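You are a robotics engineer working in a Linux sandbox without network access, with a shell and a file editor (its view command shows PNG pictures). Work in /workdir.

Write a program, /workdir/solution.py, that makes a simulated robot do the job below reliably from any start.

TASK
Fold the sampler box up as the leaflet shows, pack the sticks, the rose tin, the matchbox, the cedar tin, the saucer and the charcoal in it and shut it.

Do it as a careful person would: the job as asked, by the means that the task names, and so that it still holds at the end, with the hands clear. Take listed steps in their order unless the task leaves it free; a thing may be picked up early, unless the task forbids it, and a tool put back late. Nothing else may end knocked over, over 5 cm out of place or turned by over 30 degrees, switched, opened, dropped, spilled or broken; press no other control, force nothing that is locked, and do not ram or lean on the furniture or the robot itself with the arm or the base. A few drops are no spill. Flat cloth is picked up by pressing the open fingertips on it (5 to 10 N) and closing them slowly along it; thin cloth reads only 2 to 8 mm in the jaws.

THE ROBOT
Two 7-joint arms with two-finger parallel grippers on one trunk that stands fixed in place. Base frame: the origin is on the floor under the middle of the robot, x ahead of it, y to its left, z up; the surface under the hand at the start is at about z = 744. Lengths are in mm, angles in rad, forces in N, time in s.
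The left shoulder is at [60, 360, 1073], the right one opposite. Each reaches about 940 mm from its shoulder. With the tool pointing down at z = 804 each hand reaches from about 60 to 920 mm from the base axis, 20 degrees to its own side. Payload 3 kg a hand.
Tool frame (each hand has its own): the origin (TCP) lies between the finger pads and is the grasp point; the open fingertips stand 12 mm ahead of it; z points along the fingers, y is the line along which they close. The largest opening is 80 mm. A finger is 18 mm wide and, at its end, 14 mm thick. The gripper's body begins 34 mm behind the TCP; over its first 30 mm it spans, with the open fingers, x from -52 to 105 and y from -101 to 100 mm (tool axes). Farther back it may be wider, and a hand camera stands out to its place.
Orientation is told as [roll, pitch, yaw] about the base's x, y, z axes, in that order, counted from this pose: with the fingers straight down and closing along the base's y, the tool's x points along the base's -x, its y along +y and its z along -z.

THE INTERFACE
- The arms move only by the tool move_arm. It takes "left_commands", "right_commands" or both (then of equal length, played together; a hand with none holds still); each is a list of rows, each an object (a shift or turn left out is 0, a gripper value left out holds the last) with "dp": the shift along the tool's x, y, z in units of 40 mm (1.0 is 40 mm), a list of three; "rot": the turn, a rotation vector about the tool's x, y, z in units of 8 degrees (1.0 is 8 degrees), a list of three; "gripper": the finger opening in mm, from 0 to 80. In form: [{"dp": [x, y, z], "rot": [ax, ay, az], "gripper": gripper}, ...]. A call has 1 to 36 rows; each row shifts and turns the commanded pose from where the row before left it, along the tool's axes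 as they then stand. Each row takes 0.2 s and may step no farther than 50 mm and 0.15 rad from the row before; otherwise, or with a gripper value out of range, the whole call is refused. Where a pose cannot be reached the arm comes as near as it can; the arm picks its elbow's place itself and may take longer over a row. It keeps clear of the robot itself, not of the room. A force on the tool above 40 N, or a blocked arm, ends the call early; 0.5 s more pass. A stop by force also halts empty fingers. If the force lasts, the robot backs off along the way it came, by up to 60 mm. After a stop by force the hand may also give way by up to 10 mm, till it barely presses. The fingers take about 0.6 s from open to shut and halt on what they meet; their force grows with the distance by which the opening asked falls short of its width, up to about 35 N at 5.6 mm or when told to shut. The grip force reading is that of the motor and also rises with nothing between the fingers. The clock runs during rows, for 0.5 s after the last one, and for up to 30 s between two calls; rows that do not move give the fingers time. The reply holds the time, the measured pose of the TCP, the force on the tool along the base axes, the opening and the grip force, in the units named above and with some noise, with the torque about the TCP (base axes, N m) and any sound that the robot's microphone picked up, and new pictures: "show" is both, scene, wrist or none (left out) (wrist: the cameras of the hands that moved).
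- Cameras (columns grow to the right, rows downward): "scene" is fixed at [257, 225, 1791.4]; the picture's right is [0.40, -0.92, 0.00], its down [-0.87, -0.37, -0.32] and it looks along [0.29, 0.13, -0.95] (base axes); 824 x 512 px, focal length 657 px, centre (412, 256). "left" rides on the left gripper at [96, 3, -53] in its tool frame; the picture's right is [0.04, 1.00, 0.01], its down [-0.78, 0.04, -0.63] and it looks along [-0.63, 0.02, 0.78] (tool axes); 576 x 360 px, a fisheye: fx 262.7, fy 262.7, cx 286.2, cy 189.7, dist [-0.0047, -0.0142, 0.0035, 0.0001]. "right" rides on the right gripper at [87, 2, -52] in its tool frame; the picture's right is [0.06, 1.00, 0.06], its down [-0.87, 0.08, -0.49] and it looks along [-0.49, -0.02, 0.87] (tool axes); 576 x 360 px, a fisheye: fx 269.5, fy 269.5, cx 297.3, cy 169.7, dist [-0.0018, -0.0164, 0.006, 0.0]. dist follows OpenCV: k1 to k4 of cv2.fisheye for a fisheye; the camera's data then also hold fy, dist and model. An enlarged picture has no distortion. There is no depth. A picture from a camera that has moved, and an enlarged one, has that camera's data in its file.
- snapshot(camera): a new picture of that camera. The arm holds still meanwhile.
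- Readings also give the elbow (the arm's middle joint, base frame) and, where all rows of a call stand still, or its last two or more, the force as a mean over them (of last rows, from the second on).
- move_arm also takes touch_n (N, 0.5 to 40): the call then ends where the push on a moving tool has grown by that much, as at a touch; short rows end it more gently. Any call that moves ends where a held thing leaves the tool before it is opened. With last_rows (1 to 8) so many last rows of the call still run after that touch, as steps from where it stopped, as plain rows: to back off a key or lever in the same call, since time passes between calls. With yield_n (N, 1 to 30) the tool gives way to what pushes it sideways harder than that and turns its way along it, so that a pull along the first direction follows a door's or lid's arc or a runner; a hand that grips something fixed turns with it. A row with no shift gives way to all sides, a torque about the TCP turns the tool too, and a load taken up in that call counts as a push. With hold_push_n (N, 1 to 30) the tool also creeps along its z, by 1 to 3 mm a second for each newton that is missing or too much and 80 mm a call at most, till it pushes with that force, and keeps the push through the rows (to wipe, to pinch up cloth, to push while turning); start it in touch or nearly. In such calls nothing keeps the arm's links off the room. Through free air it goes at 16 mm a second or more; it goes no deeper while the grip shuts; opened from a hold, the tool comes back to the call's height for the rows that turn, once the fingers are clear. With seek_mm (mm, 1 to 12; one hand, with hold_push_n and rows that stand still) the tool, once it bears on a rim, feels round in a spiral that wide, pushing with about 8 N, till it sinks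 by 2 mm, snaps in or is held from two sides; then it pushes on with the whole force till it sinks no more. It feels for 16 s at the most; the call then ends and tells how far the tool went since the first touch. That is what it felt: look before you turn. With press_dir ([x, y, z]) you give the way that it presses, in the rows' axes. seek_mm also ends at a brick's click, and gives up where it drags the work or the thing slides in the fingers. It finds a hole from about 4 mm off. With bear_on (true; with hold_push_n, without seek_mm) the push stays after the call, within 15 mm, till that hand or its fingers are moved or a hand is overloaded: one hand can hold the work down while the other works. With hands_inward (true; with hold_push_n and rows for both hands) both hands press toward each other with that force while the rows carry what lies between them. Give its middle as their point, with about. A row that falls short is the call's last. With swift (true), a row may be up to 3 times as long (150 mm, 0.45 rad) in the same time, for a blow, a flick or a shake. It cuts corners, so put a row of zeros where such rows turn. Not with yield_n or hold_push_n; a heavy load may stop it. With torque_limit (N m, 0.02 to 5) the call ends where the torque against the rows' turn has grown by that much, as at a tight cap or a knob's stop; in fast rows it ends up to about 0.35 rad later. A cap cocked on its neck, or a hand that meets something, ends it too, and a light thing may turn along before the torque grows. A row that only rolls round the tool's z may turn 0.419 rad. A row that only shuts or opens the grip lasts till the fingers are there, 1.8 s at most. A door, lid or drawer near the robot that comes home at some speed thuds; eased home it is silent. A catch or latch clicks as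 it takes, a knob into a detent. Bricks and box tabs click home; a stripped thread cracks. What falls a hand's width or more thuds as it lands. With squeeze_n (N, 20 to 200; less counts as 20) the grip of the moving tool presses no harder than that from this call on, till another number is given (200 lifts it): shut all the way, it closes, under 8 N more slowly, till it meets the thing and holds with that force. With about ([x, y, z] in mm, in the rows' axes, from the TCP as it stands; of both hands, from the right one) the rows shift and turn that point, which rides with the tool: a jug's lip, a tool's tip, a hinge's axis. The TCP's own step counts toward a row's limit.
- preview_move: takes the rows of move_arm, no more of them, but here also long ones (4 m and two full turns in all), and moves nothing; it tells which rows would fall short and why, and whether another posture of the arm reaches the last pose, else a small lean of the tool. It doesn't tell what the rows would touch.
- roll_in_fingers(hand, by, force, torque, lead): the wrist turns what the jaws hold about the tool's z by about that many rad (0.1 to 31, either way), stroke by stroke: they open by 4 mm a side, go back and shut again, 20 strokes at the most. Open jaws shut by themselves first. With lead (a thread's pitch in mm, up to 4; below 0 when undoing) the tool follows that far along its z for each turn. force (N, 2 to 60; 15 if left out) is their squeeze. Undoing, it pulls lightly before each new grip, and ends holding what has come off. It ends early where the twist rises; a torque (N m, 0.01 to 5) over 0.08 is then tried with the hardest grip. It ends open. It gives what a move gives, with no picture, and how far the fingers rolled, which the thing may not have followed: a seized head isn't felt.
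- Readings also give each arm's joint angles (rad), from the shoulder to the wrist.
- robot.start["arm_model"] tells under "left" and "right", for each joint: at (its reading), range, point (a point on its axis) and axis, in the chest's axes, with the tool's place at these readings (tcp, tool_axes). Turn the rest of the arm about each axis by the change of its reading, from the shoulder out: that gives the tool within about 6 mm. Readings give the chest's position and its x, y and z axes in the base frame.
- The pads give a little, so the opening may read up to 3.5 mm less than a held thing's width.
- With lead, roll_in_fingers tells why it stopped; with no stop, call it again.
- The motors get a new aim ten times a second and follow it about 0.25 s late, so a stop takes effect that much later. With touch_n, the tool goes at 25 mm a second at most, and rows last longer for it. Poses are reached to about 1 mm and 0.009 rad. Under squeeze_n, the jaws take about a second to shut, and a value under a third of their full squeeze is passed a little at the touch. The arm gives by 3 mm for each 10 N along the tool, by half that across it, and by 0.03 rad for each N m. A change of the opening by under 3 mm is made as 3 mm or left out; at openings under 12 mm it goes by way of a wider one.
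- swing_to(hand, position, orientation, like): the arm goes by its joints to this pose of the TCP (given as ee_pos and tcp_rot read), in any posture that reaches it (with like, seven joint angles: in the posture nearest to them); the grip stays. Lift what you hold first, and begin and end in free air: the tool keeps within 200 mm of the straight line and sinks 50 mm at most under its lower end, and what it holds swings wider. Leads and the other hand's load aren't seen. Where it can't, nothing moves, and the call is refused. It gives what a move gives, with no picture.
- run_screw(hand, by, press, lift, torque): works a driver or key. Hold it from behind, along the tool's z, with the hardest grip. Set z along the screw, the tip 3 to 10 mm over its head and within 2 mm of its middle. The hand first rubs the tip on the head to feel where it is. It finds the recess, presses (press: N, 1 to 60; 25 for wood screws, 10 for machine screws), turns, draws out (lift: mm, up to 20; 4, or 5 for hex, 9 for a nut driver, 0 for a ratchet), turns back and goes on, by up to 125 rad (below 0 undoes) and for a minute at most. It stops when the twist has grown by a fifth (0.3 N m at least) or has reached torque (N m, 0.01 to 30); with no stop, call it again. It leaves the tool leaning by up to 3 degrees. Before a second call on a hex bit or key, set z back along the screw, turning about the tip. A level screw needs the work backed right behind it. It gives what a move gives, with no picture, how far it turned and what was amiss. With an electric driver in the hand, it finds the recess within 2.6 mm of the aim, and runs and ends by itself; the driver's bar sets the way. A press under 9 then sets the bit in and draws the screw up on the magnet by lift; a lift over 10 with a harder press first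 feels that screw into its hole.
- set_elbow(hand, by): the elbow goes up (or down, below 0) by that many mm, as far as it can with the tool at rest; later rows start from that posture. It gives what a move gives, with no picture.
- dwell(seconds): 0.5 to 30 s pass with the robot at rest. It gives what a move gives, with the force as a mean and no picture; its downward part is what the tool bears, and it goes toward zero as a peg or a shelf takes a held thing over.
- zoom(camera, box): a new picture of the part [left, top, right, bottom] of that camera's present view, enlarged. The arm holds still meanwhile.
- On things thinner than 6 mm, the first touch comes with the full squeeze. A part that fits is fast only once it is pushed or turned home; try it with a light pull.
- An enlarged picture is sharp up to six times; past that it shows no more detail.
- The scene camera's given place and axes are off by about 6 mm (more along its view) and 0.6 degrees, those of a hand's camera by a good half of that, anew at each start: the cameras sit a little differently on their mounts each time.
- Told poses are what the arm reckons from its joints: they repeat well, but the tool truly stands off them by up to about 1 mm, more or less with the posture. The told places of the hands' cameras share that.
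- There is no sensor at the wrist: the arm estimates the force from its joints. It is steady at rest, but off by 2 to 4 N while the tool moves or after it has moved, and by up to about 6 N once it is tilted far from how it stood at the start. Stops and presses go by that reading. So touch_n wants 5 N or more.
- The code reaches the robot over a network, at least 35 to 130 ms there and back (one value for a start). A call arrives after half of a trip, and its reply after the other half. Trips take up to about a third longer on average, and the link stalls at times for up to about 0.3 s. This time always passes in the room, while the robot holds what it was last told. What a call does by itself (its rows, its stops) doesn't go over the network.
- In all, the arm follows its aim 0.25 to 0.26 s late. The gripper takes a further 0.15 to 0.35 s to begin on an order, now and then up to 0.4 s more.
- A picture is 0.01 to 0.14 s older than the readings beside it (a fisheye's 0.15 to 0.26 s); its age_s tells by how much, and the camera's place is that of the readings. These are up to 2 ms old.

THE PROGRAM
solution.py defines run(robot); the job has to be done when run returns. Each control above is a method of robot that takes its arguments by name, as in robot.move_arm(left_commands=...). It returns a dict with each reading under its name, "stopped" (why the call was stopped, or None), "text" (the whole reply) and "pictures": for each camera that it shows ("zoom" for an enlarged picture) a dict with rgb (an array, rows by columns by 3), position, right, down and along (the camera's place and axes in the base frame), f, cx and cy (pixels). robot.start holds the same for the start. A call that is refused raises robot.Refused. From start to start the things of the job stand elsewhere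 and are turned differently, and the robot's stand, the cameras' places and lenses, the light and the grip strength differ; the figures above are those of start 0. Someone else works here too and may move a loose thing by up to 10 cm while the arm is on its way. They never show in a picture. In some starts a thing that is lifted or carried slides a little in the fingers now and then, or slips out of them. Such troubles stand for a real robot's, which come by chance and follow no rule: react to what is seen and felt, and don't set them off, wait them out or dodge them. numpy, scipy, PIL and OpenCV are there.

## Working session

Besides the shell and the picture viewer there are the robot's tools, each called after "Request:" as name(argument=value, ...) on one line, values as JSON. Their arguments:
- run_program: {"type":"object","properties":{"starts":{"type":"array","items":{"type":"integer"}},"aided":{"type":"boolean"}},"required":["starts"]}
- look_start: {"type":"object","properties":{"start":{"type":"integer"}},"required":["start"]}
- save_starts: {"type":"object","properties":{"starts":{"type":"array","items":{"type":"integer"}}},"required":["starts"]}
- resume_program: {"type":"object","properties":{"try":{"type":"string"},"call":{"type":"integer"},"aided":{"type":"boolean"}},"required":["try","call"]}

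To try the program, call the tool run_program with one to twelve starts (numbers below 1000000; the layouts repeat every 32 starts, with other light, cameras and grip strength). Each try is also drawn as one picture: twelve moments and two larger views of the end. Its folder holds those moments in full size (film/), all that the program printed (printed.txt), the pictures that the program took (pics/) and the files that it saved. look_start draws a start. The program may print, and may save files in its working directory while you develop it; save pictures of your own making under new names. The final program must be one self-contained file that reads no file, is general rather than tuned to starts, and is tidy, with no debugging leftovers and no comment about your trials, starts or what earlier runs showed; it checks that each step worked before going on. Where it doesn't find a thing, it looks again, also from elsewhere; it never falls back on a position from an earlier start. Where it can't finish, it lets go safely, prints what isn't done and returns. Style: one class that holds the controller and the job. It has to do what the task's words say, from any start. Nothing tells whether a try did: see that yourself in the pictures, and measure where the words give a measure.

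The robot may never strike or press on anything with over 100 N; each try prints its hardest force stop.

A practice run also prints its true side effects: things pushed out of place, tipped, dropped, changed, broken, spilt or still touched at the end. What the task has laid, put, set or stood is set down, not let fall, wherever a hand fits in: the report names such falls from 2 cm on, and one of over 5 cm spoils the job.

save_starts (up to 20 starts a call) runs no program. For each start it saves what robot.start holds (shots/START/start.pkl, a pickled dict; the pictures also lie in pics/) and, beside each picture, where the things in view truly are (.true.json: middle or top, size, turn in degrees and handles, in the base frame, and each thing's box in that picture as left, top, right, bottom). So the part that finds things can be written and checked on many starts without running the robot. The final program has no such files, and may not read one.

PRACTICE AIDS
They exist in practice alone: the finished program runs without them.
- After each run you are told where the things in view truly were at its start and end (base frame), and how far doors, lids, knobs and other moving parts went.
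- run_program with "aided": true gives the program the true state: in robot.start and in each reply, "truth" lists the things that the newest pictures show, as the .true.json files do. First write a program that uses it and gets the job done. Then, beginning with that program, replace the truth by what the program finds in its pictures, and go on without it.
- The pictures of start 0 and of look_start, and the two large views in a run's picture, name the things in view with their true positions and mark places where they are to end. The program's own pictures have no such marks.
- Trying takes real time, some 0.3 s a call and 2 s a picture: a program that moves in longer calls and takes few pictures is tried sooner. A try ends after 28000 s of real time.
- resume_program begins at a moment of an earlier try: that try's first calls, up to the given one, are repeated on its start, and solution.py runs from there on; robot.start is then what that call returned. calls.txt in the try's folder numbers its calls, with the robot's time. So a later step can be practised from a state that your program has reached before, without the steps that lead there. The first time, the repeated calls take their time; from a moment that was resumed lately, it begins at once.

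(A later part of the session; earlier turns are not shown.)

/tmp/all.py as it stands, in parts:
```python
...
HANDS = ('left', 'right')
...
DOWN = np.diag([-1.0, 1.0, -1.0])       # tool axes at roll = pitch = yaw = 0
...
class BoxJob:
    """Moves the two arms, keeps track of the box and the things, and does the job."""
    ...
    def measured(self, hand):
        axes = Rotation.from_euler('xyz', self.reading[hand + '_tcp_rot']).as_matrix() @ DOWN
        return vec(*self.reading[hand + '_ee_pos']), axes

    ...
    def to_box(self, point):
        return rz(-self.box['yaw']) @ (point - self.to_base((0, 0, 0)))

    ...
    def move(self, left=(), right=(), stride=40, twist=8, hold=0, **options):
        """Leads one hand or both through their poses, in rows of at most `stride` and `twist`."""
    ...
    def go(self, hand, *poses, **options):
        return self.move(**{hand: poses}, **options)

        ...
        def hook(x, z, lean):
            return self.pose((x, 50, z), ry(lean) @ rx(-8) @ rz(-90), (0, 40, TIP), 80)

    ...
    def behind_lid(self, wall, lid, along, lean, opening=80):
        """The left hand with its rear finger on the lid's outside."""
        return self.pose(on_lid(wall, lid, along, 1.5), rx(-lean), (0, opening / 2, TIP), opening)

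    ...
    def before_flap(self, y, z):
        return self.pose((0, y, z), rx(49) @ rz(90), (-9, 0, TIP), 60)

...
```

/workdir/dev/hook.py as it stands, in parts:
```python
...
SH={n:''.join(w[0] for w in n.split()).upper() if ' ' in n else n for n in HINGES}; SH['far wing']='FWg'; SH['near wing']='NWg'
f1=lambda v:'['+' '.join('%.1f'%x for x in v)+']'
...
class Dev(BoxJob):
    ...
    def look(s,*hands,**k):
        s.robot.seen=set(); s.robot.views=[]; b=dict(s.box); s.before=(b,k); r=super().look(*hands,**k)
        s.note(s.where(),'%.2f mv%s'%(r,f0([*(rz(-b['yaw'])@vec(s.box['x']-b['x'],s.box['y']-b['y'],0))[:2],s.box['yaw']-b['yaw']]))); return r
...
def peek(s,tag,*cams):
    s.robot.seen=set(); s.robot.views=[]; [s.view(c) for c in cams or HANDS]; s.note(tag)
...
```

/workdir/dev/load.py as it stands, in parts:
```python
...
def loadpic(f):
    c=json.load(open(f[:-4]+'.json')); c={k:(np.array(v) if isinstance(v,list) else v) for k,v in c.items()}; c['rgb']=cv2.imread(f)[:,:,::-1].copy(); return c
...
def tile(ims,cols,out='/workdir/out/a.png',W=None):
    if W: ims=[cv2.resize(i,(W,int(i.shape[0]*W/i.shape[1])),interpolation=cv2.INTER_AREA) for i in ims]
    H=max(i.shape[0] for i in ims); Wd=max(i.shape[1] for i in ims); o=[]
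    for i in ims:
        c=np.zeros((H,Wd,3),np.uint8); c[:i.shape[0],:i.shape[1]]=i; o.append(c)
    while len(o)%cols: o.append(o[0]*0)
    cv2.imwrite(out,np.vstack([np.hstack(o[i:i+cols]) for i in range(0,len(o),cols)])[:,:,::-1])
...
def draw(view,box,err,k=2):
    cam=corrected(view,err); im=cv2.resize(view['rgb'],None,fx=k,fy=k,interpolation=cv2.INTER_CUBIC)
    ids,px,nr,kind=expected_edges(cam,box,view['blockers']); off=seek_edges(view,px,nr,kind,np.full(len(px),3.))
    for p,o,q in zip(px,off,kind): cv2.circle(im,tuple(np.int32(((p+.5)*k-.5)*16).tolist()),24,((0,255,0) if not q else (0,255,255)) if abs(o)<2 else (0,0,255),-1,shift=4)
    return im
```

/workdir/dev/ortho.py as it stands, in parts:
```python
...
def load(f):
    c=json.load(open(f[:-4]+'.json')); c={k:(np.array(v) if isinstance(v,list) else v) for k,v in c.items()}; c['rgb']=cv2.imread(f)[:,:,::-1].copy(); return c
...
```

Request:
run_program(starts=[378,371,353,355], aided=true)

```text
start 378: the program ran to its end; ended at 784 s after 519 calls; force stops 0; side effects: none; picture: runs/106_start378/film.png
truly, at the start (base frame, mm): sampler box middle [436.0, 41.0, 749.0], turned 2.0 degrees; sticks middle [383.0, -363.0, 757.0], turned -40.0 degrees; sampler box inside top [436.0, 42.0, 750.0], turned 2.0 degrees; rose tin middle [510.0, -340.0, 758.0], turned -89.0 degrees; matchbox middle [466.0, -223.0, 755.0], turned 39.0 degrees; cedar tin middle [555.0, -204.0, 758.0], turned 1.0 degrees; saucer middle [597.0, -315.0, 755.0], turned 170.0 degrees; charcoal middle [369.0, -209.0, 757.0], turned -75.0 degrees; box leaflet middle [707.0, 49.0, 880.0], turned -89.0 degrees; sampler box right side middle [547.0, 44.0, 749.0], turned to 0.0 degrees (shut 90.0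, open 0.0); sampler box right front ear middle [550.0, -68.0, 749.0], turned to -0.0 degrees (shut 90.0, open 0.0); sampler box right back ear middle [543.0, 155.0, 749.0], turned to 0.0 degrees (shut 90.0, open 0.0); sampler box front wall middle [439.0, -71.0, 749.0], turned to -0.0 degrees (shut 90.0, open 0.0); sampler box wall top middle [440.0, -99.0, 749.0], turned to -0.0 degrees (shut 90.0, open 0.0); sampler box inner wall middle [441.0, -126.0, 749.0], turned to 0.0 degrees (shut 90.0, open 0.0); sampler box back wall middle [432.0, 152.0, 749.0], turned to -0.0 degrees (shut 90.0, open 0.0)
truly, at the end (base frame, mm): sampler box inside top [489.0, -7.0, 750.0], turned -1.0 degrees; sampler box wall top middle [488.0, -93.0, 798.0], turned to 89.4 degrees (shut 90.0, open 0.0); sampler box left front ear middle [430.0, -92.0, 773.0], turned to 89.6 degrees (shut 90.0, open 0.0); sampler box front wall middle [488.0, -96.0, 773.0], turned to 89.4 degrees (shut 90.0, open 0.0); sampler box inner wall middle [488.0, -89.0, 774.0], turned to 89.8 degrees (shut 90.0, open 0.0); sampler box lid middle [489.0, -2.0, 794.0], turned to 94.7 degrees (shut 90.0, open 0.0); sampler box left side middle [402.0, -8.0, 773.0], turned to 89.6 degrees (shut 90.0, open 0.0); sampler box left lid wing middle [408.0, -4.0, 775.0], turned to 93.8 degrees (shut 90.0, open 0.0); burner leaflet middle [693.0, 729.0, 880.0], turned -89.0 degrees; sampler box right side middle [575.0, -10.0, 773.0], turned to 89.6 degrees (shut 90.0, open 0.0); sampler box left back ear middle [430.0, 75.0, 773.0], turned to 89.5 degrees (shut 90.0, open 0.0); sampler box back wall middle [490.0, 78.0, 773.0], turned to 87.6 degrees (shut 90.0, open 0.0)
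truly, parts that move: sampler box right side turns from 90 (shut) to 0 (open) degrees: 0 at the start, 0 to 133 on the way, 89.6 at the end; sampler box right front ear turns from 90 (shut) to 0 (open) degrees: -0 at the start, -0.1 to 99.8 on the way, 89.6 at the end; sampler box right back ear turns from 90 (shut) to 0 (open) degrees: 0 at the start, 0 to 90.6 on the way, 89.5 at the end; sampler box front wall turns from 90 (shut) to 0 (open) degrees: -0 at the start, -0 to 91 on the way, 89.4 at the end; sampler box wall top turns from 90 (shut) to 0 (open) degrees: -0 at the start, -0 to 98.3 on the way, 89.4 at the end; sampler box inner wall turns from 90 (shut) to 0 (open) degrees: 0 at the start, 0 to 108.9 on the way, 89.8 at the end; sampler box back wall turns from 90 (shut) to 0 (open) degrees: -0 at the start, -2.4 to 90.5 on the way, 87.6 at the end; sampler box lid turns from 90 (shut) to 0 (open) degrees: 0 at the start, 0 to 94.7 on the way, 94.7 at the end

start 371: the program ran to its end; ended at 187 s after 123 calls; force stops 0; side effects: sampler right side is still touched; picture: runs/106_start371/film.png
truly, at the start (base frame, mm): sampler box middle [532.0, -71.0, 739.0], turned -15.0 degrees; sticks middle [502.0, -562.0, 748.0], turned -30.0 degrees; sampler box inside top [532.0, -69.0, 741.0], turned -15.0 degrees; rose tin middle [621.0, -539.0, 749.0], turned 9.0 degrees; matchbox middle [434.0, -312.0, 746.0], turned 71.0 degrees; cedar tin middle [674.0, -407.0, 749.0], turned 176.0 degrees; saucer middle [564.0, -415.0, 746.0], turned -179.0 degrees; charcoal middle [598.0, -336.0, 748.0], turned -97.0 degrees; sampler box left side middle [424.0, -41.0, 739.0], turned to 0.0 degrees (shut 90.0, open 0.0); sampler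 box left front ear middle [395.0, -150.0, 739.0], turned to -0.0 degrees (shut 90.0, open 0.0); sampler box left back ear middle [454.0, 66.0, 739.0], turned to 0.0 degrees (shut 90.0, open 0.0); sampler box front wall middle [502.0, -178.0, 739.0], turned to -0.0 degrees (shut 90.0, open 0.0); sampler box back wall middle [561.0, 37.0, 739.0], turned to -0.0 degrees (shut 90.0, open 0.0); sampler box wall top middle [495.0, -205.0, 739.0], turned to -0.0 degrees (shut 90.0, open 0.0); sampler box inner wall middle [488.0, -231.0, 739.0], turned to 0.0 degrees (shut 90.0, open 0.0); sampler box left lid wing middle [492.0, 169.0, 739.0], turned to 0.0 degrees (shut 90.0, open 0.0)
truly, at the end (base frame, mm): sampler box middle [473.0, -67.0, 739.0], turned -4.0 degrees; sticks middle [502.0, -562.0, 748.0], turned -30.0 degrees; sampler box inside top [473.0, -65.0, 741.0], turned -4.0 degrees; rose tin middle [621.0, -539.0, 749.0], turned 9.0 degrees; matchbox middle [499.0, -334.0, 746.0], turned -5.0 degrees; cedar tin middle [674.0, -407.0, 749.0], turned 176.0 degrees; saucer middle [564.0, -415.0, 746.0], turned -179.0 degrees; charcoal middle [598.0, -336.0, 748.0], turned -97.0 degrees; sampler box right back ear middle [569.0, 37.0, 764.0], turned to -0.2 degrees (shut 90.0, open 0.0); sampler box right side middle [561.0, -73.0, 764.0], turned to 84.5 degrees (shut 90.0, open 0.0); sampler box left front ear middle [370.0, -173.0, 762.0], turned to -0.0 degrees (shut 90.0, open 0.0); sampler box back wall middle [481.0, 44.0, 739.0], turned to -0.2 degrees (shut 90.0, open 0.0); sampler box front wall middle [465.0, -178.0, 739.0], turned to 0.1 degrees (shut 90.0, open 0.0); sampler box wall top middle [463.0, -206.0, 739.0], turned to 0.6 degrees (shut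 90.0, open 0.0); sampler box inner wall middle [461.0, -233.0, 740.0], turned to 0.4 degrees (shut 90.0, open 0.0); sampler box right lid wing middle [589.0, 146.0, 740.0], turned to 0.3 degrees (shut 90.0, open 0.0)
truly, parts that move: sampler box left side turns from 90 (shut) to 0 (open) degrees: 0 at the start, 0 to 132.9 on the way, 69.3 at the end; sampler box left front ear turns from 90 (shut) to 0 (open) degrees: -0 at the start, -0 to -0 on the way, -0 at the end; sampler box left back ear turns from 90 (shut) to 0 (open) degrees: 0 at the start, 0 to 1.4 on the way, 0.1 at the end; sampler box front wall turns from 90 (shut) to 0 (open) degrees: -0 at the start, -0 to 1.8 on the way, 0.1 at the end; sampler box back wall turns from 90 (shut) to 0 (open) degrees: -0 at the start, -2.2 to -0 on the way, -0.2 at the end; sampler box wall top turns from 90 (shut) to 0 (open) degrees: -0 at the start, -0 to 0.6 on the way, 0.6 at the end; sampler box inner wall turns from 90 (shut) to 0 (open) degrees: 0 at the start, 0 to 0.4 on the way, 0.4 at the end; sampler box left lid wing turns from 90 (shut) to 0 (open) degrees: 0 at the start, 0 to 0 on the way, 0 at the end
raise the far side the right hand fell short
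raise the far side the right hand fell short

start 353: the program ran to its end; ended at 737 s after 515 calls; force stops 0; side effects: none; picture: runs/106_start353/film.png
truly, at the start (base frame, mm): sampler box middle [647.0, -2.0, 736.0], turned 7.0 degrees; sticks middle [604.0, -395.0, 744.0], turned -86.0 degrees; sampler box inside top [647.0, 0.0, 737.0], turned 7.0 degrees; rose tin middle [692.0, -256.0, 745.0], turned -1.0 degrees; matchbox middle [768.0, -254.0, 742.0], turned 21.0 degrees; cedar tin middle [909.0, -230.0, 745.0], turned -18.0 degrees; saucer middle [818.0, -310.0, 743.0], turned 98.0 degrees; charcoal middle [626.0, -246.0, 744.0], turned 111.0 degrees; sampler box left back ear middle [524.0, 95.0, 736.0], turned to 0.0 degrees (shut 90.0, open 0.0); sampler box left side middle [537.0, -15.0, 736.0], turned to 0.0 degrees (shut 90.0, open 0.0); sampler box left lid wing middle [521.0, 205.0, 736.0], turned to 0.0 degrees (shut 90.0, open 0.0); sampler box back wall middle [634.0, 109.0, 736.0], turned to -0.0 degrees (shut 90.0, open 0.0); sampler box left front ear middle [551.0, -127.0, 736.0], turned to -0.0 degrees (shut 90.0, open 0.0); sampler box lid middle [622.0, 214.0, 736.0], turned to 0.0 degrees (shut 90.0, open 0.0); sampler box front wall middle [661.0, -112.0, 736.0], turned to -0.0 degrees (shut 90.0, open 0.0); sampler box right back ear middle [744.0, 121.0, 736.0], turned to 0.0 degrees (shut 90.0, open 0.0)
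truly, at the end (base frame, mm): sampler box middle [598.0, -9.0, 736.0], turned 5.0 degrees; sampler box left front ear middle [548.0, -97.0, 761.0], turned to 89.6 degrees (shut 90.0, open 0.0); yellow leaf bowl middle [626.0, 556.0, 749.0], turned -70.0 degrees; sampler box wall top middle [605.0, -93.0, 785.0], turned to 88.5 degrees (shut 90.0, open 0.0); sampler box front wall middle [606.0, -96.0, 761.0], turned to 89.4 degrees (shut 90.0, open 0.0); sampler box inner wall middle [605.0, -89.0, 761.0], turned to 90.8 degrees (shut 90.0, open 0.0); sampler box left side middle [512.0, -16.0, 761.0], turned to 89.6 degrees (shut 90.0, open 0.0); sampler box left lid wing middle [517.0, -11.0, 762.0], turned to 92.8 degrees (shut 90.0, open 0.0); sampler box lid middle [598.0, -2.0, 782.0], turned to 94.7 degrees (shut 90.0, open 0.0); blue pond dish middle [646.0, 729.0, 749.0], turned -85.0 degrees; pink leaf bowl middle [711.0, 564.0, 749.0], turned -120.0 degrees; sampler box left back ear middle [533.0, 69.0, 761.0], turned to 89.6 degrees (shut 90.0, open 0.0); sampler box right side middle [685.0, -2.0, 761.0], turned to 89.6 degrees (shut 90.0, open 0.0)
truly, parts that move: sampler box left back ear turns from 90 (shut) to 0 (open) degrees: 0 at the start, 0 to 91.5 on the way, 89.6 at the end; sampler box left side turns from 90 (shut) to 0 (open) degrees: 0 at the start, 0 to 132.9 on the way, 89.6 at the end; sampler box left lid wing turns from 90 (shut) to 0 (open) degrees: 0 at the start, 0 to 172 on the way, 92.8 at the end; sampler box back wall turns from 90 (shut) to 0 (open) degrees: -0 at the start, -2.4 to 90.5 on the way, 87.6 at the end; sampler box left front ear turns from 90 (shut) to 0 (open) degrees: -0 at the start, -0 to 108.3 on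 the way, 89.6 at the end; sampler box lid turns from 90 (shut) to 0 (open) degrees: 0 at the start, 0 to 94.7 on the way, 94.7 at the end; sampler box front wall turns from 90 (shut) to 0 (open) degrees: -0 at the start, -0.1 to 90.7 on the way, 89.4 at the end; sampler box right back ear turns from 90 (shut) to 0 (open) degrees: 0 at the start, -0.5 to 90.3 on the way, 89.6 at the end

start 355: the program ran to its end; ended at 783 s after 535 calls; force stops 1, the hardest at 43 N; side effects: none; picture: runs/106_start355/film.png
truly, at the start (base frame, mm): sampler box middle [411.0, 17.0, 733.0], turned -2.0 degrees; sticks middle [441.0, -325.0, 741.0], turned -124.0 degrees; sampler box inside top [411.0, 19.0, 734.0], turned -2.0 degrees; rose tin middle [621.0, -443.0, 742.0], turned -10.0 degrees; matchbox middle [635.0, -351.0, 739.0], turned 47.0 degrees; cedar tin middle [318.0, -318.0, 742.0], turned 91.0 degrees; saucer middle [295.0, -252.0, 740.0], turned 175.0 degrees; charcoal middle [549.0, -322.0, 741.0], turned -64.0 degrees; box leaflet middle [688.0, -54.0, 864.0], turned -98.0 degrees; sampler box right side middle [522.0, 13.0, 733.0], turned to 0.0 degrees (shut 90.0, open 0.0); sampler box right front ear middle [518.0, -100.0, 733.0], turned to -0.0 degrees (shut 90.0, open 0.0); sampler box right back ear middle [526.0, 123.0, 733.0], turned to 0.0 degrees (shut 90.0, open 0.0); sampler box inner wall middle [405.0, -150.0, 733.0], turned to -0.0 degrees (shut 90.0, open 0.0); sampler box front wall middle [407.0, -94.0, 733.0], turned to -0.0 degrees (shut 90.0, open 0.0); sampler box wall top middle [406.0, -122.0, 733.0], turned to -0.0 degrees (shut 90.0, open 0.0); sampler box back wall middle [415.0, 128.0, 733.0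], turned to -0.0 degrees (shut 90.0, open 0.0)
truly, at the end (base frame, mm): sampler box middle [462.0, -77.0, 733.0], turned -9.0 degrees; sampler box inside top [463.0, -75.0, 734.0], turned -9.0 degrees; sampler box wall top middle [449.0, -160.0, 782.0], turned to 87.9 degrees (shut 90.0, open 0.0); green leaf bowl middle [426.0, 500.0, 746.0], turned -118.0 degrees; sampler box front wall middle [449.0, -163.0, 758.0], turned to 89.4 degrees (shut 90.0, open 0.0); sampler box inner wall middle [450.0, -156.0, 758.0], turned to 91.2 degrees (shut 90.0, open 0.0); sampler box lid flap middle [451.0, -151.0, 755.0], turned to 85.0 degrees (shut 90.0, open 0.0); yellow leaf bowl middle [518.0, 487.0, 746.0], turned -83.0 degrees; sampler box left front ear middle [393.0, -150.0, 758.0], turned to 89.6 degrees (shut 90.0, open 0.0); sampler box lid middle [464.0, -70.0, 779.0], turned to 94.7 degrees (shut 90.0, open 0.0); sampler box right side middle [548.0, -91.0, 758.0], turned to 89.6 degrees (shut 90.0, open 0.0); pink leaf bowl middle [602.0, 475.0, 746.0], turned -133.0 degrees; sampler box left side middle [377.0, -63.0, 758.0], turned to 89.6 degrees (shut 90.0, open 0.0); sampler box left lid wing middle [383.0, -60.0, 760.0], turned to 92.6 degrees (shut 90.0, open 0.0); box leaflet middle [688.0, -54.0, 864.0], turned -98.0 degrees; sampler box back wall middle [476.0, 10.0, 758.0], turned to 87.6 degrees (shut 90.0, open 0.0)
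truly, parts that move: sampler box right side turns from 90 (shut) to 0 (open) degrees: 0 at the start, 0 to 134.2 on the way, 89.6 at the end; sampler box right front ear turns from 90 (shut) to 0 (open) degrees: -0 at the start, -0 to 91.1 on the way, 89.6 at the end; sampler box right back ear turns from 90 (shut) to 0 (open) degrees: 0 at the start, -0.2 to 90.6 on the way, 89.4 at the end; sampler box inner wall turns from 90 (shut) to 0 (open) degrees: -0 at the start, -0 to 108.2 on the way, 91.2 at the end; sampler box front wall turns from 90 (shut) to 0 (open) degrees: -0 at the start, -0.2 to 90.6 on the way, 89.4 at the end; sampler box wall top turns from 90 (shut) to 0 (open) degrees: -0 at the start, -0 to 98.8 on the way, 87.9 at the end; sampler box back wall turns from 90 (shut) to 0 (open) degrees: -0 at the start, -2.4 to 90.5 on the way, 87.6 at the end; sampler box lid turns from 90 (shut) to 0 (open) degrees: 0 at the start, 0 to 94.8 on the way, 94.7 at the end
```

```bash
cd /workdir && sed -n '/== raise_far/,$p' runs/106_start371/log.txt | cut -c1-330; echo; sed -n '/== shut_lid/,$p' runs/106_start378/log.txt | cut -c1-200; echo; grep -B6 -A3 'passed its limit' runs/106_start355/log.txt | cut -c1-200 | head -30
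```

```text
== raise_far_side MARK 91 122s
    m #92 raise_far_side:15 r[-96 -20 28] F[-1 -0 1] w2.8 c230
  L #94 raise_far_side:16 0.77 mv[-1 1 -0] err[0.3 -0.5 0.5] y-0.1 NS=70
    m #95 raise_far_side:17 l[83 193 148] F[1 -2 -0] w69.6 c234
    m #96 travel l[104 50 149] F[1 1 1] w69.6 [-0.3 1.1 1.2 1.6 -0.8 1.3 -0.6] [367 381 1182]
    m #97 raise_far_side:18 r[-98 -24 48] F[-0 0 0] w2.9 c126
    m #100 raise_far_side:22 l[103 50 27] F[1 -2 3] w77.5 c124
    m #101 raise_far_side:23 l[92 50 15] F[9 -1 5] w78.7 c112
  ! DRIFT #102 r [1.216, 0.351, -0.559, 2.499, -2.03, 0.051, 1.274] pred [0.99, 0.37, -0.36, 2.59, -1.02, 0.05, 0.2] got [1.653, 0.829, -1.058, 2.316, -1.852, -0.545, 1.283]
    m #102 raise_far_side:24 l[82 53 13] F[18 7 3] w80.1 r[-99 -22 29] F[-16 -7 4] w3.6 c67
    m #103 raise_far_side:26 l[49 50 39] F[6 2 2] w80.0 r[-98 -20 28] F[-7 -2 4] w2.9 c75
  L #105 raise_far_side:27 0.74 mv[-2 1 0] err[-0.3 -0.9 0.5] y-0.3 FS=83
    m #106 raise_far_side:29 l[21 50 38] F[4 -2 4] w80.0 c67
  L #108 raise_far_side:30 0.98 mv[-0 1 0] err[0.8 -0.5 -0.5] y0.2 FS=134
    m #109 raise_far_side:32 l[88 62 29] F[-1 -0 1] w80.0 c99
    m #110 raise_far_side:33 l[90 63 30] F[2 2 0] w2.9 c102
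    m #111 raise_far_side:34 r[-94 -20 28] F[-1 -1 2] w27.9 c99
  ! DRIFT #112 r [1.66, 0.714, -1.0, 2.382, -1.847, -0.319, 1.267] pred [1.39, 0.67, -1.17, 2.27, -2.24, -0.58, 1.24] got [0.859, 0.38, -0.447, 2.215, -2.862, -0.569, 1.854]
  ! #112 ['right hand out of reach, approached as far as the arm can: row 5 (row 5: joint 5, 6 at its end (1 is at the shoulder); short by 8.0 mm and 0.035 rad)']
    m #112 raise_far_side:35 r[-63 -124 107] F[-1 0 1] w27.9 c136
!! SETBACK the right hand fell short [('raise_far_side', 1403), ('go', 1021), ('move', 997)]
  L #115 setback  err[0.1 -4.6 -0.5] y0.2 FS=134(84)
  ! #117 ['right hand out of reach, approached as far as the arm can: row 2 (row 2: joint 5, 6 at its end (1 is at the shoulder); short by 9.0 mm and 0.017 rad)']
    m #117 let_go:10 r[-64 -124 112] F[-1 1 0] w27.9 c139
!! SETBACK the right hand fell short [('let_go', 2094), ('go', 1021), ('move', 997)]
  L #120 setback  err[0.1 -4.6 -0.5] y0.2
!! FAIL RuntimeError('dev stop') [('attempt', 2107), ('report', 2243)]
  ! q left [-0.379, 1.162, 1.04, 1.84, -1.035, 0.838, -0.515]
  ! q right [0.871, 0.361, -0.457, 2.227, -2.869, -0.567, 1.861]
  L #123 fail  err[0.1 -4.6 -0.5] y0.2

== shut_lid MARK 484 814s
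    m #485 bring_lid_over:5 r[31 -42 148] F[2 -0 0] w37.0 c423
    m #486 travel r[-25 -79 152] F[2 3 3] w37.0 [-0.5 0.2 1.0 2.5 1.4 0.7 -2.4] [181 -354 1376]
    m #487 bring_lid_over:6 r[-25 -78 96] F[1 1 3] w60.0 c567
    m #488 travel l[15 357 149] F[-1 2 0] w80.0 [0.0 0.0 -0.1 2.5 0.7 0.7 -0.6] [144 368 1388]
    m #489 bring_lid_over:8 l[15 358 149] F[-1 2 0] w14.2 c405
  L #491 bring_lid_over:9 0.60 mv[-2 1 -0] err[-0.1 -1.8 1.6] y-0.1 NBE=93?
    m #492 bring_lid_over:11 r[-26 -78 63] F[3 1 4] w60.0 c404
    m #493 bring_lid_over:12 r[-24 -78 60] F[4 0 23] w60.0 c405
    m #494 bring_lid_over:13 l[15 357 27] F[-1 2 1] w14.2 r[-24 -78 60] F[2 0 24] w60.0 c402
    m #495 bring_lid_over:14 l[15 329 24] F[-2 2 -0] w14.1 r[-24 -78 60] F[2 -0 23] w60.0 c374
    m #496 bring_lid_over:15 l[14 46 188] F[-1 1 1] w60.4 r[-24 -78 60] F[2 1 22] w60.0 c120
    m #497 bring_lid_over:16 l[14 54 80] F[-2 1 1] w79.9 r[-24 -78 60] F[3 0 21] w60.0 c153
    m #498 bring_lid_over:17 l[15 63 71] F[-0 1 2] w79.9 r[-24 -78 60] F[3 0 22] w60.0 c163
  L #500 bring_lid_over:18 0.55 mv[1 -2 0] err[-0.3 0.3 1.6] y-0.4 BW=91 lid=50
    m #501 bring_lid_over:20 r[-25 -80 60] F[2 2 4] w60.0 c165
    m #502 bring_lid_over:21 r[-1 -137 84] F[1 2 3] w60.0 c224
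    m #503 bring_lid_over:22 l[15 55 54] F[0 1 1] w79.9 c194
    m #504 bring_lid_over:23 r[-1 -100 107] F[2 0 2] w60.0 c158
  L #506 bring_lid_over:24 0.51 mv[0 -1 -2] err[-0.7 -1.0 1.6] y1.4 lid=70
    m #507 bring_lid_over:25 l[13 58 53] F[-0 7 0] w80.0 r[0 -73 84] F[2 -6 5] w60.0 c131
    m #508 bring_lid_over:26 l[16 54 40] F[0 4 2] w80.0 r[-1 -79 62] F[2 1 2] w60.0 c122
    m #509 bring_lid_over:28 r[0 -136 83] F[2 2 2] w60.0 c177
    m #510 bring_lid_over:29 l[16 55 36] F[-4 2 14] w80.0 c163
    m #511 bring_lid_over:30 l[15 58 52] F[-2 1 -1] w79.8 c164
    m #512 bring_lid_over:31 l[15 52 123] F[-1 1 -1] w79.8 c163
  L #514 bring_lid_over:32 0.58 mv[-0 -1 -0] err[-0.3 -0.4 1.6] y-0.1 BW=88 lid=94 flap=85
    m #515 park:5 l[14 52 148] F[-1 1 -1] w79.8 c155
    m #516 travel l[-99 556 238] F[-0 1 -1] w79.8 [-0.1 -0.4 -0.4 2.7 -0.2 0.9 -0.4] [0 384 1393]
    m #517 park:5 r[2 -135 152] F[2 1 1] w60.0 c520
    m #518 travel r[-45 -281 238] F[2 1 1] w60.0 [0.5 -0.4 -0.3 2.7 -0.1 0.9 0.3] [25 -404 1395]
== END MARK 519 876s
```

```bash
cd /workdir && cat src/c_arm.py; cat dev/t_look.py
```

```text
# ---------------------------------------------------------------------------------------------
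# Arms
# ---------------------------------------------------------------------------------------------

ARM_LENGTH = 719.0                      # shoulder to wrist, stretched
WRIST_BACK, WRIST_ASIDE = 207.0, 88.0   # the wrist's place behind and beside the TCP


def arm_of(start, hand):
    """The arm's model in the base frame, with a cautious guess of where the wall on the right is."""
    model = start['arm_model'][hand]
    chest, axes = vec(*start['chest position']), np.array(start['chest axes'])
    axis = np.array(model['axis']) @ axes
    return dict(at=vec(*model['at']), range=np.array(model['range']), point=np.array(model['point']) @ axes + chest,
                axis=axis / np.linalg.norm(axis, axis=1, keepdims=True), tcp=vec(*model['tcp']) @ axes + chest,
                tool=(np.array(model['tool_axes']) @ axes).T, side=1 if hand == 'left' else -1, wall=vec(0, 1, 0, -590))


def forward(arm, joints):
    """For many postures at once: TCP, tool axes, a point on each joint, and the Jacobian."""
    axes, shift = np.tile(np.eye(3), (len(joints), 1, 1)), np.zeros((len(joints), 3))
    points, spins = [], []
    for point, axis, angle in zip(arm['point'], arm['axis'], (joints - arm['at']).T):
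        points.append(axes @ point + shift)
        spins.append(axes @ axis)
        axes = axes @ rotation(np.outer(angle, axis))
        shift = points[-1] - axes @ point
    tcp, points, spins = axes @ arm['tcp'] + shift, np.stack(points, 1), np.stack(spins, 1)
    jacobian = np.concatenate([np.cross(spins, tcp[:, None] - points) / 1000, spins], 2).transpose(0, 2, 1)
    return tcp, axes @ arm['tool'], points, jacobian


def solve(arm, joints, pose, rounds):
    """The postures nearest to the given ones that reach the pose, and by how much each misses it."""
    for _ in range(rounds):
        tcp, axes, _, jacobian = forward(arm, joints)
        miss = np.concatenate([(pose[0] - tcp) / 1000, rotvec(pose[1] @ axes.transpose(0, 2, 1))], 1)
        back = jacobian.transpose(0, 2, 1)
        step = (back @ np.linalg.solve(jacobian @ back + 1e-5 * np.eye(6), miss[..., None]))[..., 0]
        joints = np.clip(joints + step / np.maximum(abs(step).max(1, keepdims=True) / 0.3, 1), *arm['range'].T)
    return joints, abs(miss).max(1)


def between(a, b, share):
    return a[0] + (b[0] - a[0]) * share, a[1] @ rotation(rotvec(a[1].T @ b[1]) * share)


def backed(pose, distance, grip=None):
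    """The pose drawn back along the fingers."""
    return pose[0] - distance * pose[1][:, 2], pose[1], grip


def raised(pose, height, grip=None):
    return pose[0] + vec(0, 0, height), pose[1], grip


def steps_between(a, b, stride, twist):
    angle = math.degrees(np.linalg.norm(rotvec(a[1].T @ b[1])))
    return max(1, math.ceil(np.linalg.norm(b[0] - a[0]) / stride), math.ceil(angle / twist))


def balls(arm, joints, also=None):
    """Middles and radii of balls that stand for the forearm, the wrist and the hand, the last `also` at another pose."""
    tcp, axes, points, jacobian = forward(arm, joints)
    elbow, wrist = points[:, 3], points[:, 4]
    forearm, motor = arm['side'] * jacobian[:, 3:, 4], -arm['side'] * jacobian[:, 3:, 5]
    parts = [(elbow + 60 * jacobian[:, 3:, 3], 66), (elbow - 60 * jacobian[:, 3:, 3], 66), (wrist + 280 * forearm, 62),
             (wrist + 190 * forearm + 30 * motor, 55), (wrist + 90 * forearm + 85 * motor, 38), (wrist + 80 * motor, 55), (wrist, 55)]
    hands = [(tcp, axes)] + ([(also[0][None], also[1][None])] if also else [])
    parts += [(tcp + axes @ vec(*at), radius) for tcp, axes in hands for at, radius in (
        ((0, 0, -250), 50), ((0, 0, -200), 46), ((0, 0, -150), 46), ((0, 72, -65), 34), ((0, -72, -65), 34),
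        ((-10, 0, -75), 44), ((92, 0, -65), 28), ((0, 0, -10), 25))]
    return np.stack([middle for middle, _ in parts], 1), vec(*[radius for _, radius in parts])


def clearance(ours, theirs):
    """The least gap between either forearm and the other arm with its hand."""
    gaps = np.linalg.norm(ours[0][:, :, None] - theirs[0][:, None], axis=-1) - ours[1][:, None] - theirs[1]
    return np.minimum(gaps[:, :7].min((1, 2)), gaps[:, :, :7].min((1, 2)))


def off_wall(arm, parts, count=None):
    """How well each posture keeps its first `count` balls off the wall on the right; 1 is ample."""
    return ((parts[0] @ arm['wall'][:3] - arm['wall'][3] - parts[1])[:, :count].min(1) - 20) / 30


def comfort(arm, joints, other):
    """How far each posture is from limits, singular poses, collisions and an awkward elbow; 1 is ample."""
    _, _, points, jacobian = forward(arm, joints)
    parts, elbow = balls(arm, joints), points[:, 3] - arm['point'][0]
    shoulder = points[:, 1:2] + vec(60, -60)[:, None] * jacobian[:, None, 3:, 1], vec(66, 66)
    return np.min([np.minimum(joints - arm['range'][:, 0], arm['range'][:, 1] - joints).min(1) / 0.35,
                   np.linalg.svd(jacobian, compute_uv=False)[:, -1] / 0.07,
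                   (clearance(parts, other) - 25) / 50 if other else np.ones(len(joints)),
                   (clearance(parts, shoulder) - 20) / 40, off_wall(arm, parts, 10),
                   (elbow[:, 2] + 130) / 120, (elbow[:, 0] + 260) / 60], 0)


def good_postures(arm, now, poses, other=None):
    """Postures at the first pose from which the arm can follow all the poses, with their comfort, the best first."""
    toward = -arm['side'] * math.radians(bearing(poses[0][0] - arm['point'][0]))
    seeds = [now] + [(toward + swivel, lean, -swivel, 2.0, 0.5 * swivel * lean, 1.0, roll)
                     for swivel in np.arange(-1.8, 1.9, 0.3) for lean in (-0.4, 0.3, 0.8) for roll in (-2.4, 0.8)]
    first, miss = solve(arm, np.array(seeds), poses[0], 30)
    first = first[miss < 1e-3]
    if not len(first):
        return []
    joints, worst = first, comfort(arm, first, other)
    for share in (0.3, 0.5, 0.7):
        worst = np.minimum(worst, off_wall(arm, balls(arm, now + share * (first - now))) + 0.3)
    for a, b in zip(poses, poses[1:]):
        count = steps_between(a, b, 30, 8)
        for k in range(count):
            joints, miss = solve(arm, joints, between(a, b, (k + 1) / count), 3)
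            worst = np.minimum(worst, comfort(arm, joints, other) - 100 * miss)
    start = forward(arm, now[None])[0]
    bulge = np.linalg.norm(forward(arm, (first + now) / 2)[0] - (start + poses[0][0]) / 2, axis=1)
    outward = balls(arm, joints)[0][:, 1:6, 1].mean(1) * arm['side']
    score = np.minimum(worst, 1) - np.maximum(bulge - 50, 0) / 60 + outward / 400 - 0.03 * abs(first - now).max(1)
    return [(first[k], worst[k]) for k in np.argsort(-score) if worst[k] > 0.05]


def spare_reach(arm, pose):
    offset = pose[0] - WRIST_BACK * pose[1][:, 2] - arm['point'][0]
    along = offset @ pose[1][:, 2]
    return ARM_LENGTH - math.hypot(math.sqrt(offset @ offset - along ** 2) - WRIST_ASIDE, along)


def lattice(xs, ys, zs):
    return np.stack(np.meshgrid(xs, ys, zs), -1).reshape(-1, 3).astype(float)


def finger_points(pose, opening):
    across = opening / 2 + np.linspace(0, 14, 5)
    half = np.vstack([lattice(np.linspace(-9, 9, 6), across, (TIP,)), lattice((-10, 10), across + 12, (-20, -32))])
    return pose[0] + np.vstack([half, half * (1, -1, 1)]) @ pose[1].T


BODY_POINTS = np.vstack([lattice((-30, 0, 30), range(-100, 101, 10), (-34, -65, -100)),
                         lattice((-52,), (-40, 0, 40), (-35, -100)),
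                         lattice((60, 85, 110), (-35, 0, 35), (-45, -100)),
                         lattice((-70, 0, 70), (-70, 0, 70), (-170, -260))])


def hand_solids(pose, opening):
    """Blocks that enclose a hand and its wrist."""
    gap = opening / 2
    return [placed(solid, *pose) for solid in (
        block(-12, 12, gap - 2, gap + 30, -36, 15), block(-12, 12, -gap - 30, 2 - gap, -36, 15),
        block(-56, 36, -105, 105, -130, -31), block(30, 125, -40, 40, -110, -35), block(-75, 75, -75, 75, -330, -100))]


# replays saved looks through BoxJob.look: args = run globs ; env W=1 gives wrong expectations, A=1 prints all
from load import *
exec(open('/workdir/dev/hook.py').read().split('class Counted')[0])
def job_of(L,P):
    for v in L['views']:
        if not np.allclose(v['palette'],P[v['name']],atol=.06): v['palette']=P[v['name']]
    b,k=L['before']; j=BoxJob.__new__(BoxJob); j.box=dict(flat_box(0,0,0,0),**b); j.errors=L['errors']; j.edge=L['edge']; j.loose=[n for n in HINGES if n!='wall top' and not (b['wall top']+b['inner wall']>176 and 'inner wall' not in (k.get('expect') or {}) and ('front' in n or 'inner' in n or 'side' in n))]
    if 'inner wall' in (k.get('expect') or {}) and 'front wall' in k['expect'] : k=dict(k,expect=dict(k['expect'],**({'front wall':77,'wall top':29} if k['expect']['wall top']==16 else {})))
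    V={v['name']:dict(v,materials=materials(v['rgb'],v['palette']),brightness=v['rgb'][...,1:].mean(2,dtype=np.float32)) for v in L['views']}
    j.view=lambda n:V[n]
    return j,list(V),dict(k)
def one(f):
    L=pickle.load(open(f,'rb'))
    if not L['before'] or len(L['views'])>2: return None
    j,hands,k=job_of(L,{v['name']:v['palette'] for v in pickle.load(open(sorted(glob.glob(f[:-7]+'*'))[0],'rb'))['views']}); t0=time.time(); ex=k.get('expect') or {}
    if os.environ.get('W'):
        if not ex: return None
        n=list(ex)[0]; r=np.random.default_rng(int(f[-7:-4])); k['expect']=ex=dict(ex,**{n:float(np.clip(ex[n]+r.choice([-50,-35,35,50]),0,175))})
    share=j.look(*hands,**k); b=j.box
    T=L['truth']; o=[]
    if 'sampler box' in T:
        t=T['sampler box']; e=vec(*t['centre'])[:2]-(b['x'],b['y'])
        if np.linalg.norm(e)>2.5 or abs(t['yaw']-b['yaw'])>1.2: o.append('err%s y%.1f'%(f1(e),t['yaw']-b['yaw']))
    for n in HINGES if k.get('widely') else ex:
        t=T.get('sampler box '+TN.get(n,n),{}).get('now')
        if t is not None and abs(t-b[n])>6: o.append('%s=%.0f(%.0f)e%.0f'%(SH[n],b[n],t,ex.get(n,-1)))
    return time.time()-t0,('%s %s %.2f '%(f.split('/')[-2],f[-7:-4],share)+' '.join(o) if o or os.environ.get('A') else '')
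if __name__=='__main__':
    from multiprocessing import Pool
    R=[r for r in Pool(2).imap(one,[f for a in sys.argv[1:] for f in sorted(glob.glob('/workdir/runs/'+a+('' if 'look' in a else '/look*')+'.pkl'))]) if r]
    for t,l in R:
        if l: print(l)
    print(len(R),'looks',sum(bool(l) for t,l in R),'bad; time mean %.1f max %.1f'%(np.mean([t for t,l in R]),max(t for t,l in R)))
```

```bash
cd /workdir && cat > dev/t_pure.py <<'EOF'
# replays looks of a pure-final run from its pics, using the state of a logged run of the same start
from load import *
exec(open('/workdir/dev/hook.py').read().split('class Counted')[0])
def job_from(run,key):
    S=pickle.load(open(f'/workdir/runs/{run}/states.pkl','rb'))
    st=[s for s in map(pickle.loads,S.values()) if s['next']==key][0]
    j=BoxJob.__new__(BoxJob); j.__dict__.update(st['job']); j.reading={}; return j
def camframe(c): return c['position'],np.array([c['right'],c['down'],c['along']]).T
def set_hand(j,run,name,opening):
    h=name.split('_')[1]; c=loadpic(f'/workdir/runs/{run}/pics/{name}.png'); c0=loadpic(f'/workdir/runs/{run}/pics/000_{h}.png')
    p0,R0=j.arms[h]['tcp'],j.arms[h]['tool']; (a0,A0),(a,A)=camframe(c0),camframe(c)
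    Q=A@np.linalg.inv(A0); R=Q@R0; p=a+Q@(p0-a0)
    j.reading.update({h+'_ee_pos':p,h+'_tcp_rot':Rotation.from_matrix(R@DOWN).as_euler('xyz'),h+'_grip_width':opening}); return h,c
def relook(j,run,names,openings,**k):
    P=dict(set_hand(j,run,n,o) for n,o in zip(names,openings)); V=[]
    def view(n): V.append(BoxJob.view(j,n,P[n])); return V[-1]
    j.view=view; b=dict(j.box); s=j.look(*P,**k)
    print(names,'%.2f'%s,'box',f1([j.box[a] for a in ('x','y','yaw')]),*['%s=%.0f'%(SH[n],j.box[n]) for n in j.loose],*[h[0]+f1(j.to_box(j.measured(h)[0]+12*j.measured(h)[1][:,2])) for h in P])
    return [draw(v,j.box,j.errors[v['name']],1) for v in V]
EOF
dev/py <<'EOF'
from t_pure import *
j=job_from('106_start378','shut_lid'); r='105_start378'; print(j.box)
ims=relook(j,r,['520_left','521_right'],[14,60])
ims+=relook(j,r,['529_left','530_right'],[80,60],expect={'back wall': 88, 'lid': 55})
ims+=relook(j,r,['535_left','536_right'],[80,60],expect={'back wall': 88, 'lid': 72, 'flap': 56})
ims+=relook(j,r,['544_left','545_right'],[80,60],expect={'back wall': 88, 'lid': 94, 'flap': 85})
ims+=relook(j,r,['550_left','551_right'],[80,60],expect={'back wall': 88, 'lid': 94, 'flap': 85})
ims+=relook(j,r,['560_left','562_right'],[80,80],widely=True)
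ims+=relook(j,r,['568_left','569_right'],[14,60])
tile(ims[2:],4)
EOF
```

```text
{'x': np.float64(489.9046892074493), 'y': np.float64(-6.518279163271721), 'z': np.float64(745.9), 'yaw': np.float64(1.1636167475904955), 'lift': 0.0, 'pitch': 0.0, 'roll': 0.0, 'front wall': 90, 'wall top': 90, 'inner wall': 90, 'back wall': np.float64(1.7695778573419685), 'lid': np.float64(3.776514405678742), 'flap': np.float64(53.165759490357395), 'near side': 90, 'near front ear': 90, 'near back ear': np.float64(90.37991948481172), 'near wing': np.float64(95.04748735053852), 'far side': 90, 'far front ear': 90, 'far back ear': np.float64(90.79349153395222), 'far wing': np.float64(94.81875996284258)}
['520_left', '521_right'] 0.64 box [486.9 -6.2 1.0] BW=2 lid=3 flap=54 NBE=93 NWg=95 FBE=93 FWg=95 l[14.5 356.5 149.7] r[-24.2 -79.7 96.7]
['529_left', '530_right'] 0.54 box [489.2 -9.0 1.2] BW=91 lid=51 flap=54 NBE=93 NWg=95 FBE=93 FWg=95 l[13.4 65.0 71.1] r[-25.8 -75.9 60.4]
['535_left', '536_right'] 0.55 box [489.3 -9.6 0.2] BW=91 lid=70 flap=54 NBE=93 NWg=94 FBE=93 FWg=95 l[14.4 54.3 53.7] r[1.8 -99.5 108.2]
['544_left', '545_right'] 0.53 box [488.7 -7.0 0.3] BW=83 lid=98 flap=85 NBE=93 NWg=94 FBE=93 FWg=95 l[14.6 49.0 122.8] r[1.1 -138.2 83.5]
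['550_left', '551_right'] 0.58 box [488.6 0.5 -0.0] BW=83 lid=97 flap=85 NBE=93 NWg=94 FBE=93 FWg=95 l[14.7 41.7 122.6] r[0.9 -143.9 83.7]
['560_left', '562_right'] 0.45 box [489.2 -1.4 0.5] BW=49 lid=90 flap=81 NBE=93 NWg=97 FBE=93 FWg=94 l[-17.9 233.9 269.3] r[-20.3 -106.3 270.3]
['568_left', '569_right'] 0.51 box [488.8 0.4 -0.2] BW=44 lid=84 flap=81 NBE=93 NWg=100 FBE=93 FWg=95 l[15.1 356.0 149.0] r[-24.9 -79.9 96.7]
```

View /workdir/out/a.png

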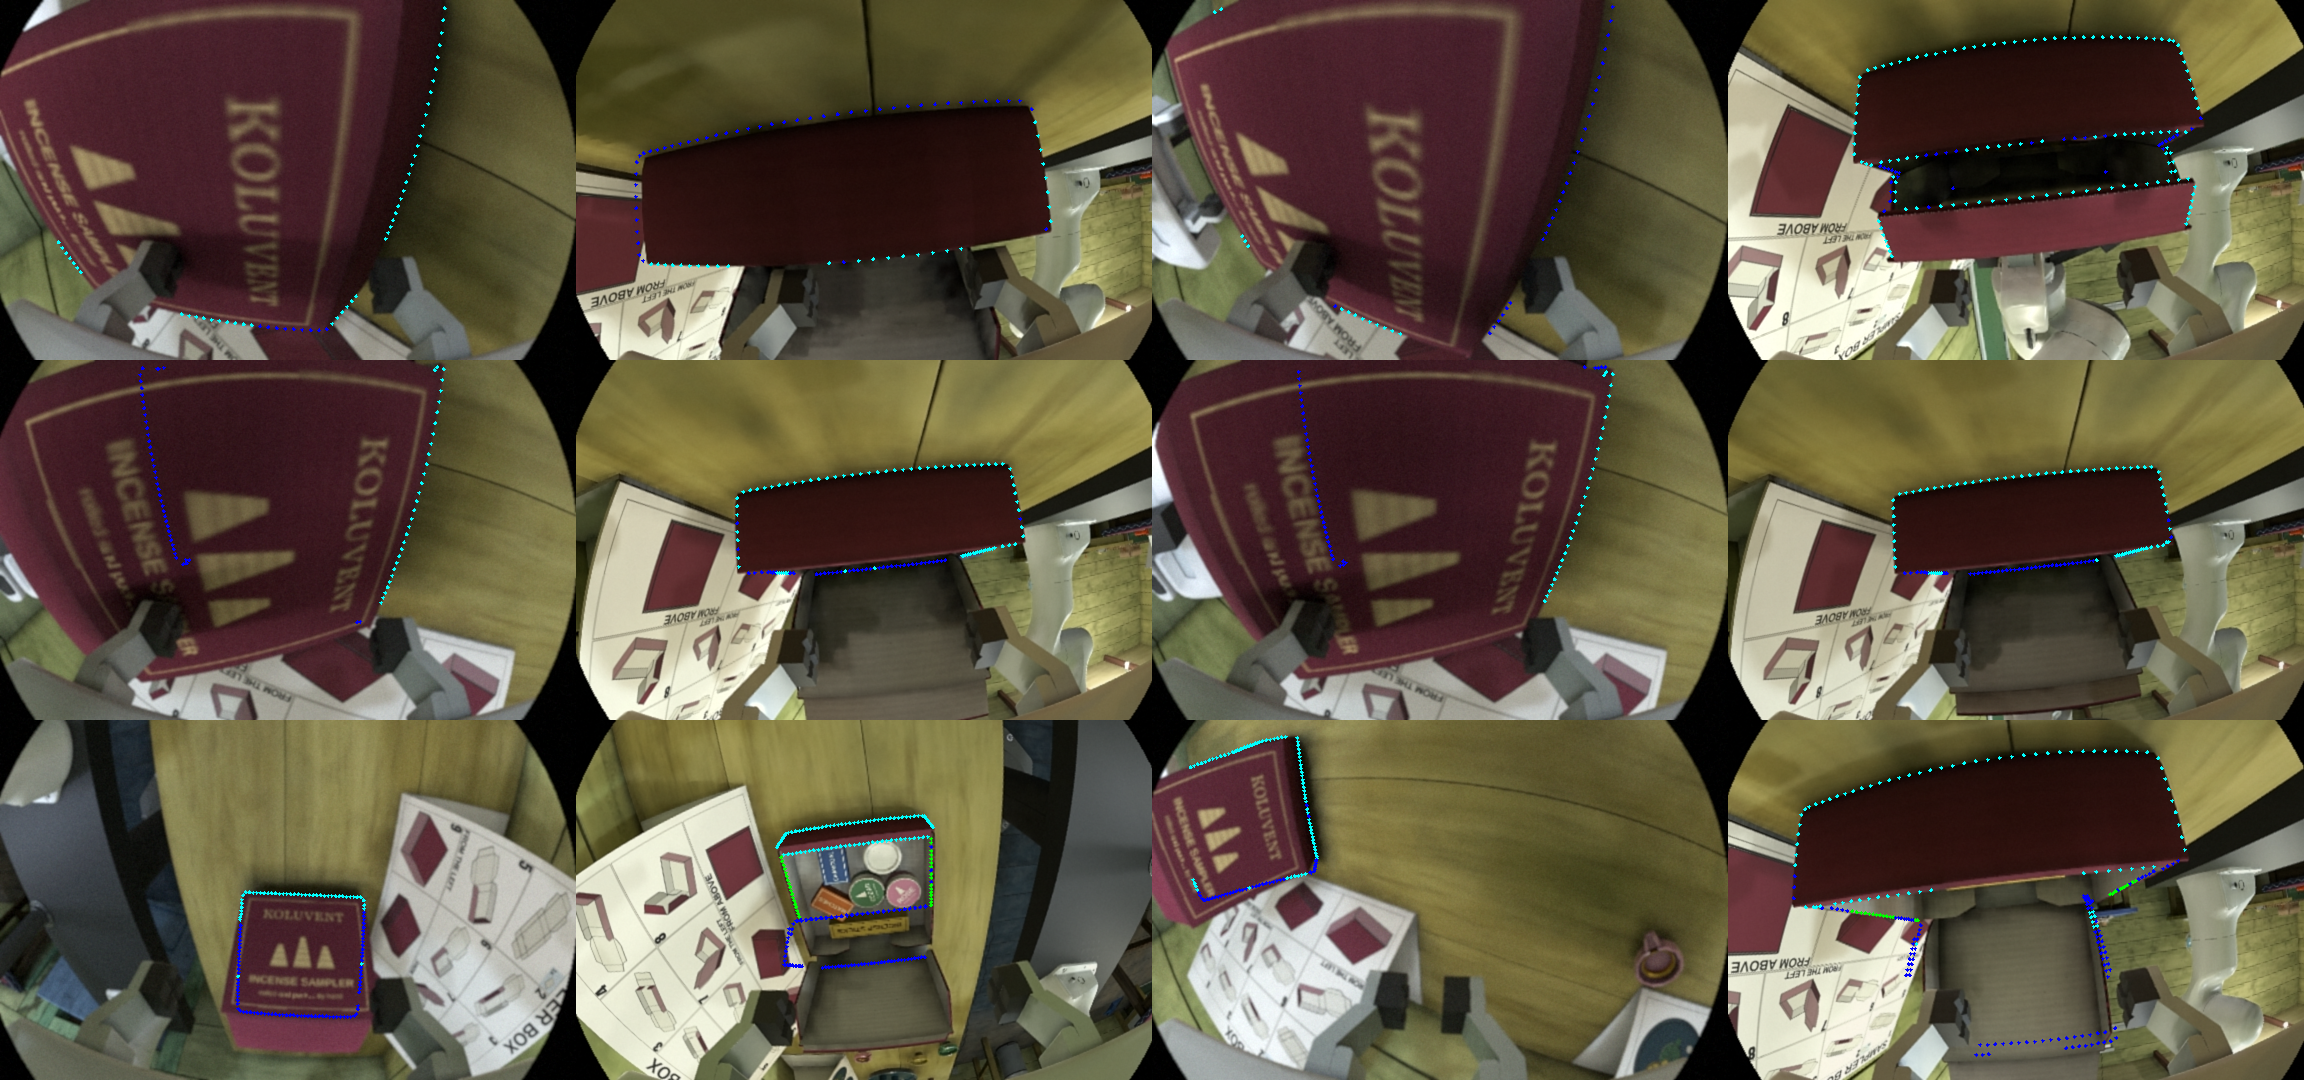

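```bash
cd /workdir && cat > dev/x.py <<'EOF'

def shut_lid(self):
    astride, holder, tucker = self.astride_lid, self.on_front_wall, self.on_flap
    self.box.update({'x':489.3,'y':-9.5,'yaw':0.2,'back wall':91,'lid':70})
    self.aim={h:self.measured(h) for h in HANDS}; self.jaws={'left':80,'right':60}
    def pk(t):
        self.robot.shown={}; self.peek(t,*HANDS,'scene')
    pk('start')
    self.go('right', tucker(159, 56, 2), tucker(159, 80, 0), tucker(159, 107, -3), stride=5, hold=1); pk('pushed')
    self.move([astride(lid, 87) for lid in (163, 167, 173)],
              [tucker(163, 107, -3), tucker(167, 107, -3), tucker(167, 95, -3)], stride=2); pk('lowered')
    self.go('right', self.before_flap(-110, 70), self.before_flap(-130, 90)); pk('released')
    self.go('left', astride(176, 90), astride(185, 92), stride=2, hold=1); pk('pressed')
    self.go('left', astride(172, 96), stride=3); pk('eased')
    self.go('left', self.behind_lid(90, 90, 60, 20), stride=10, hold=1); pk('clear')
Dev.shut_lid=shut_lid
EOF
X=dev/x.py dev/build 106_start378 484 && cat runs/105_start378/calls.txt | sed -n '484,496p' | tr '\n' ';'
```

```text
484 747.7 s move_arm;485 748.9 s move_arm;486 749.0 s snapshot;487 749.1 s snapshot;488 752.6 s move_arm;489 756.2 s move_arm;490 757.2 s move_arm;491 759.2 s move_arm;492 762.1 s move_arm;493 764.5 s move_arm;494 764.6 s snapshot;495 764.7 s snapshot;496 766.9 s move_arm;
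```

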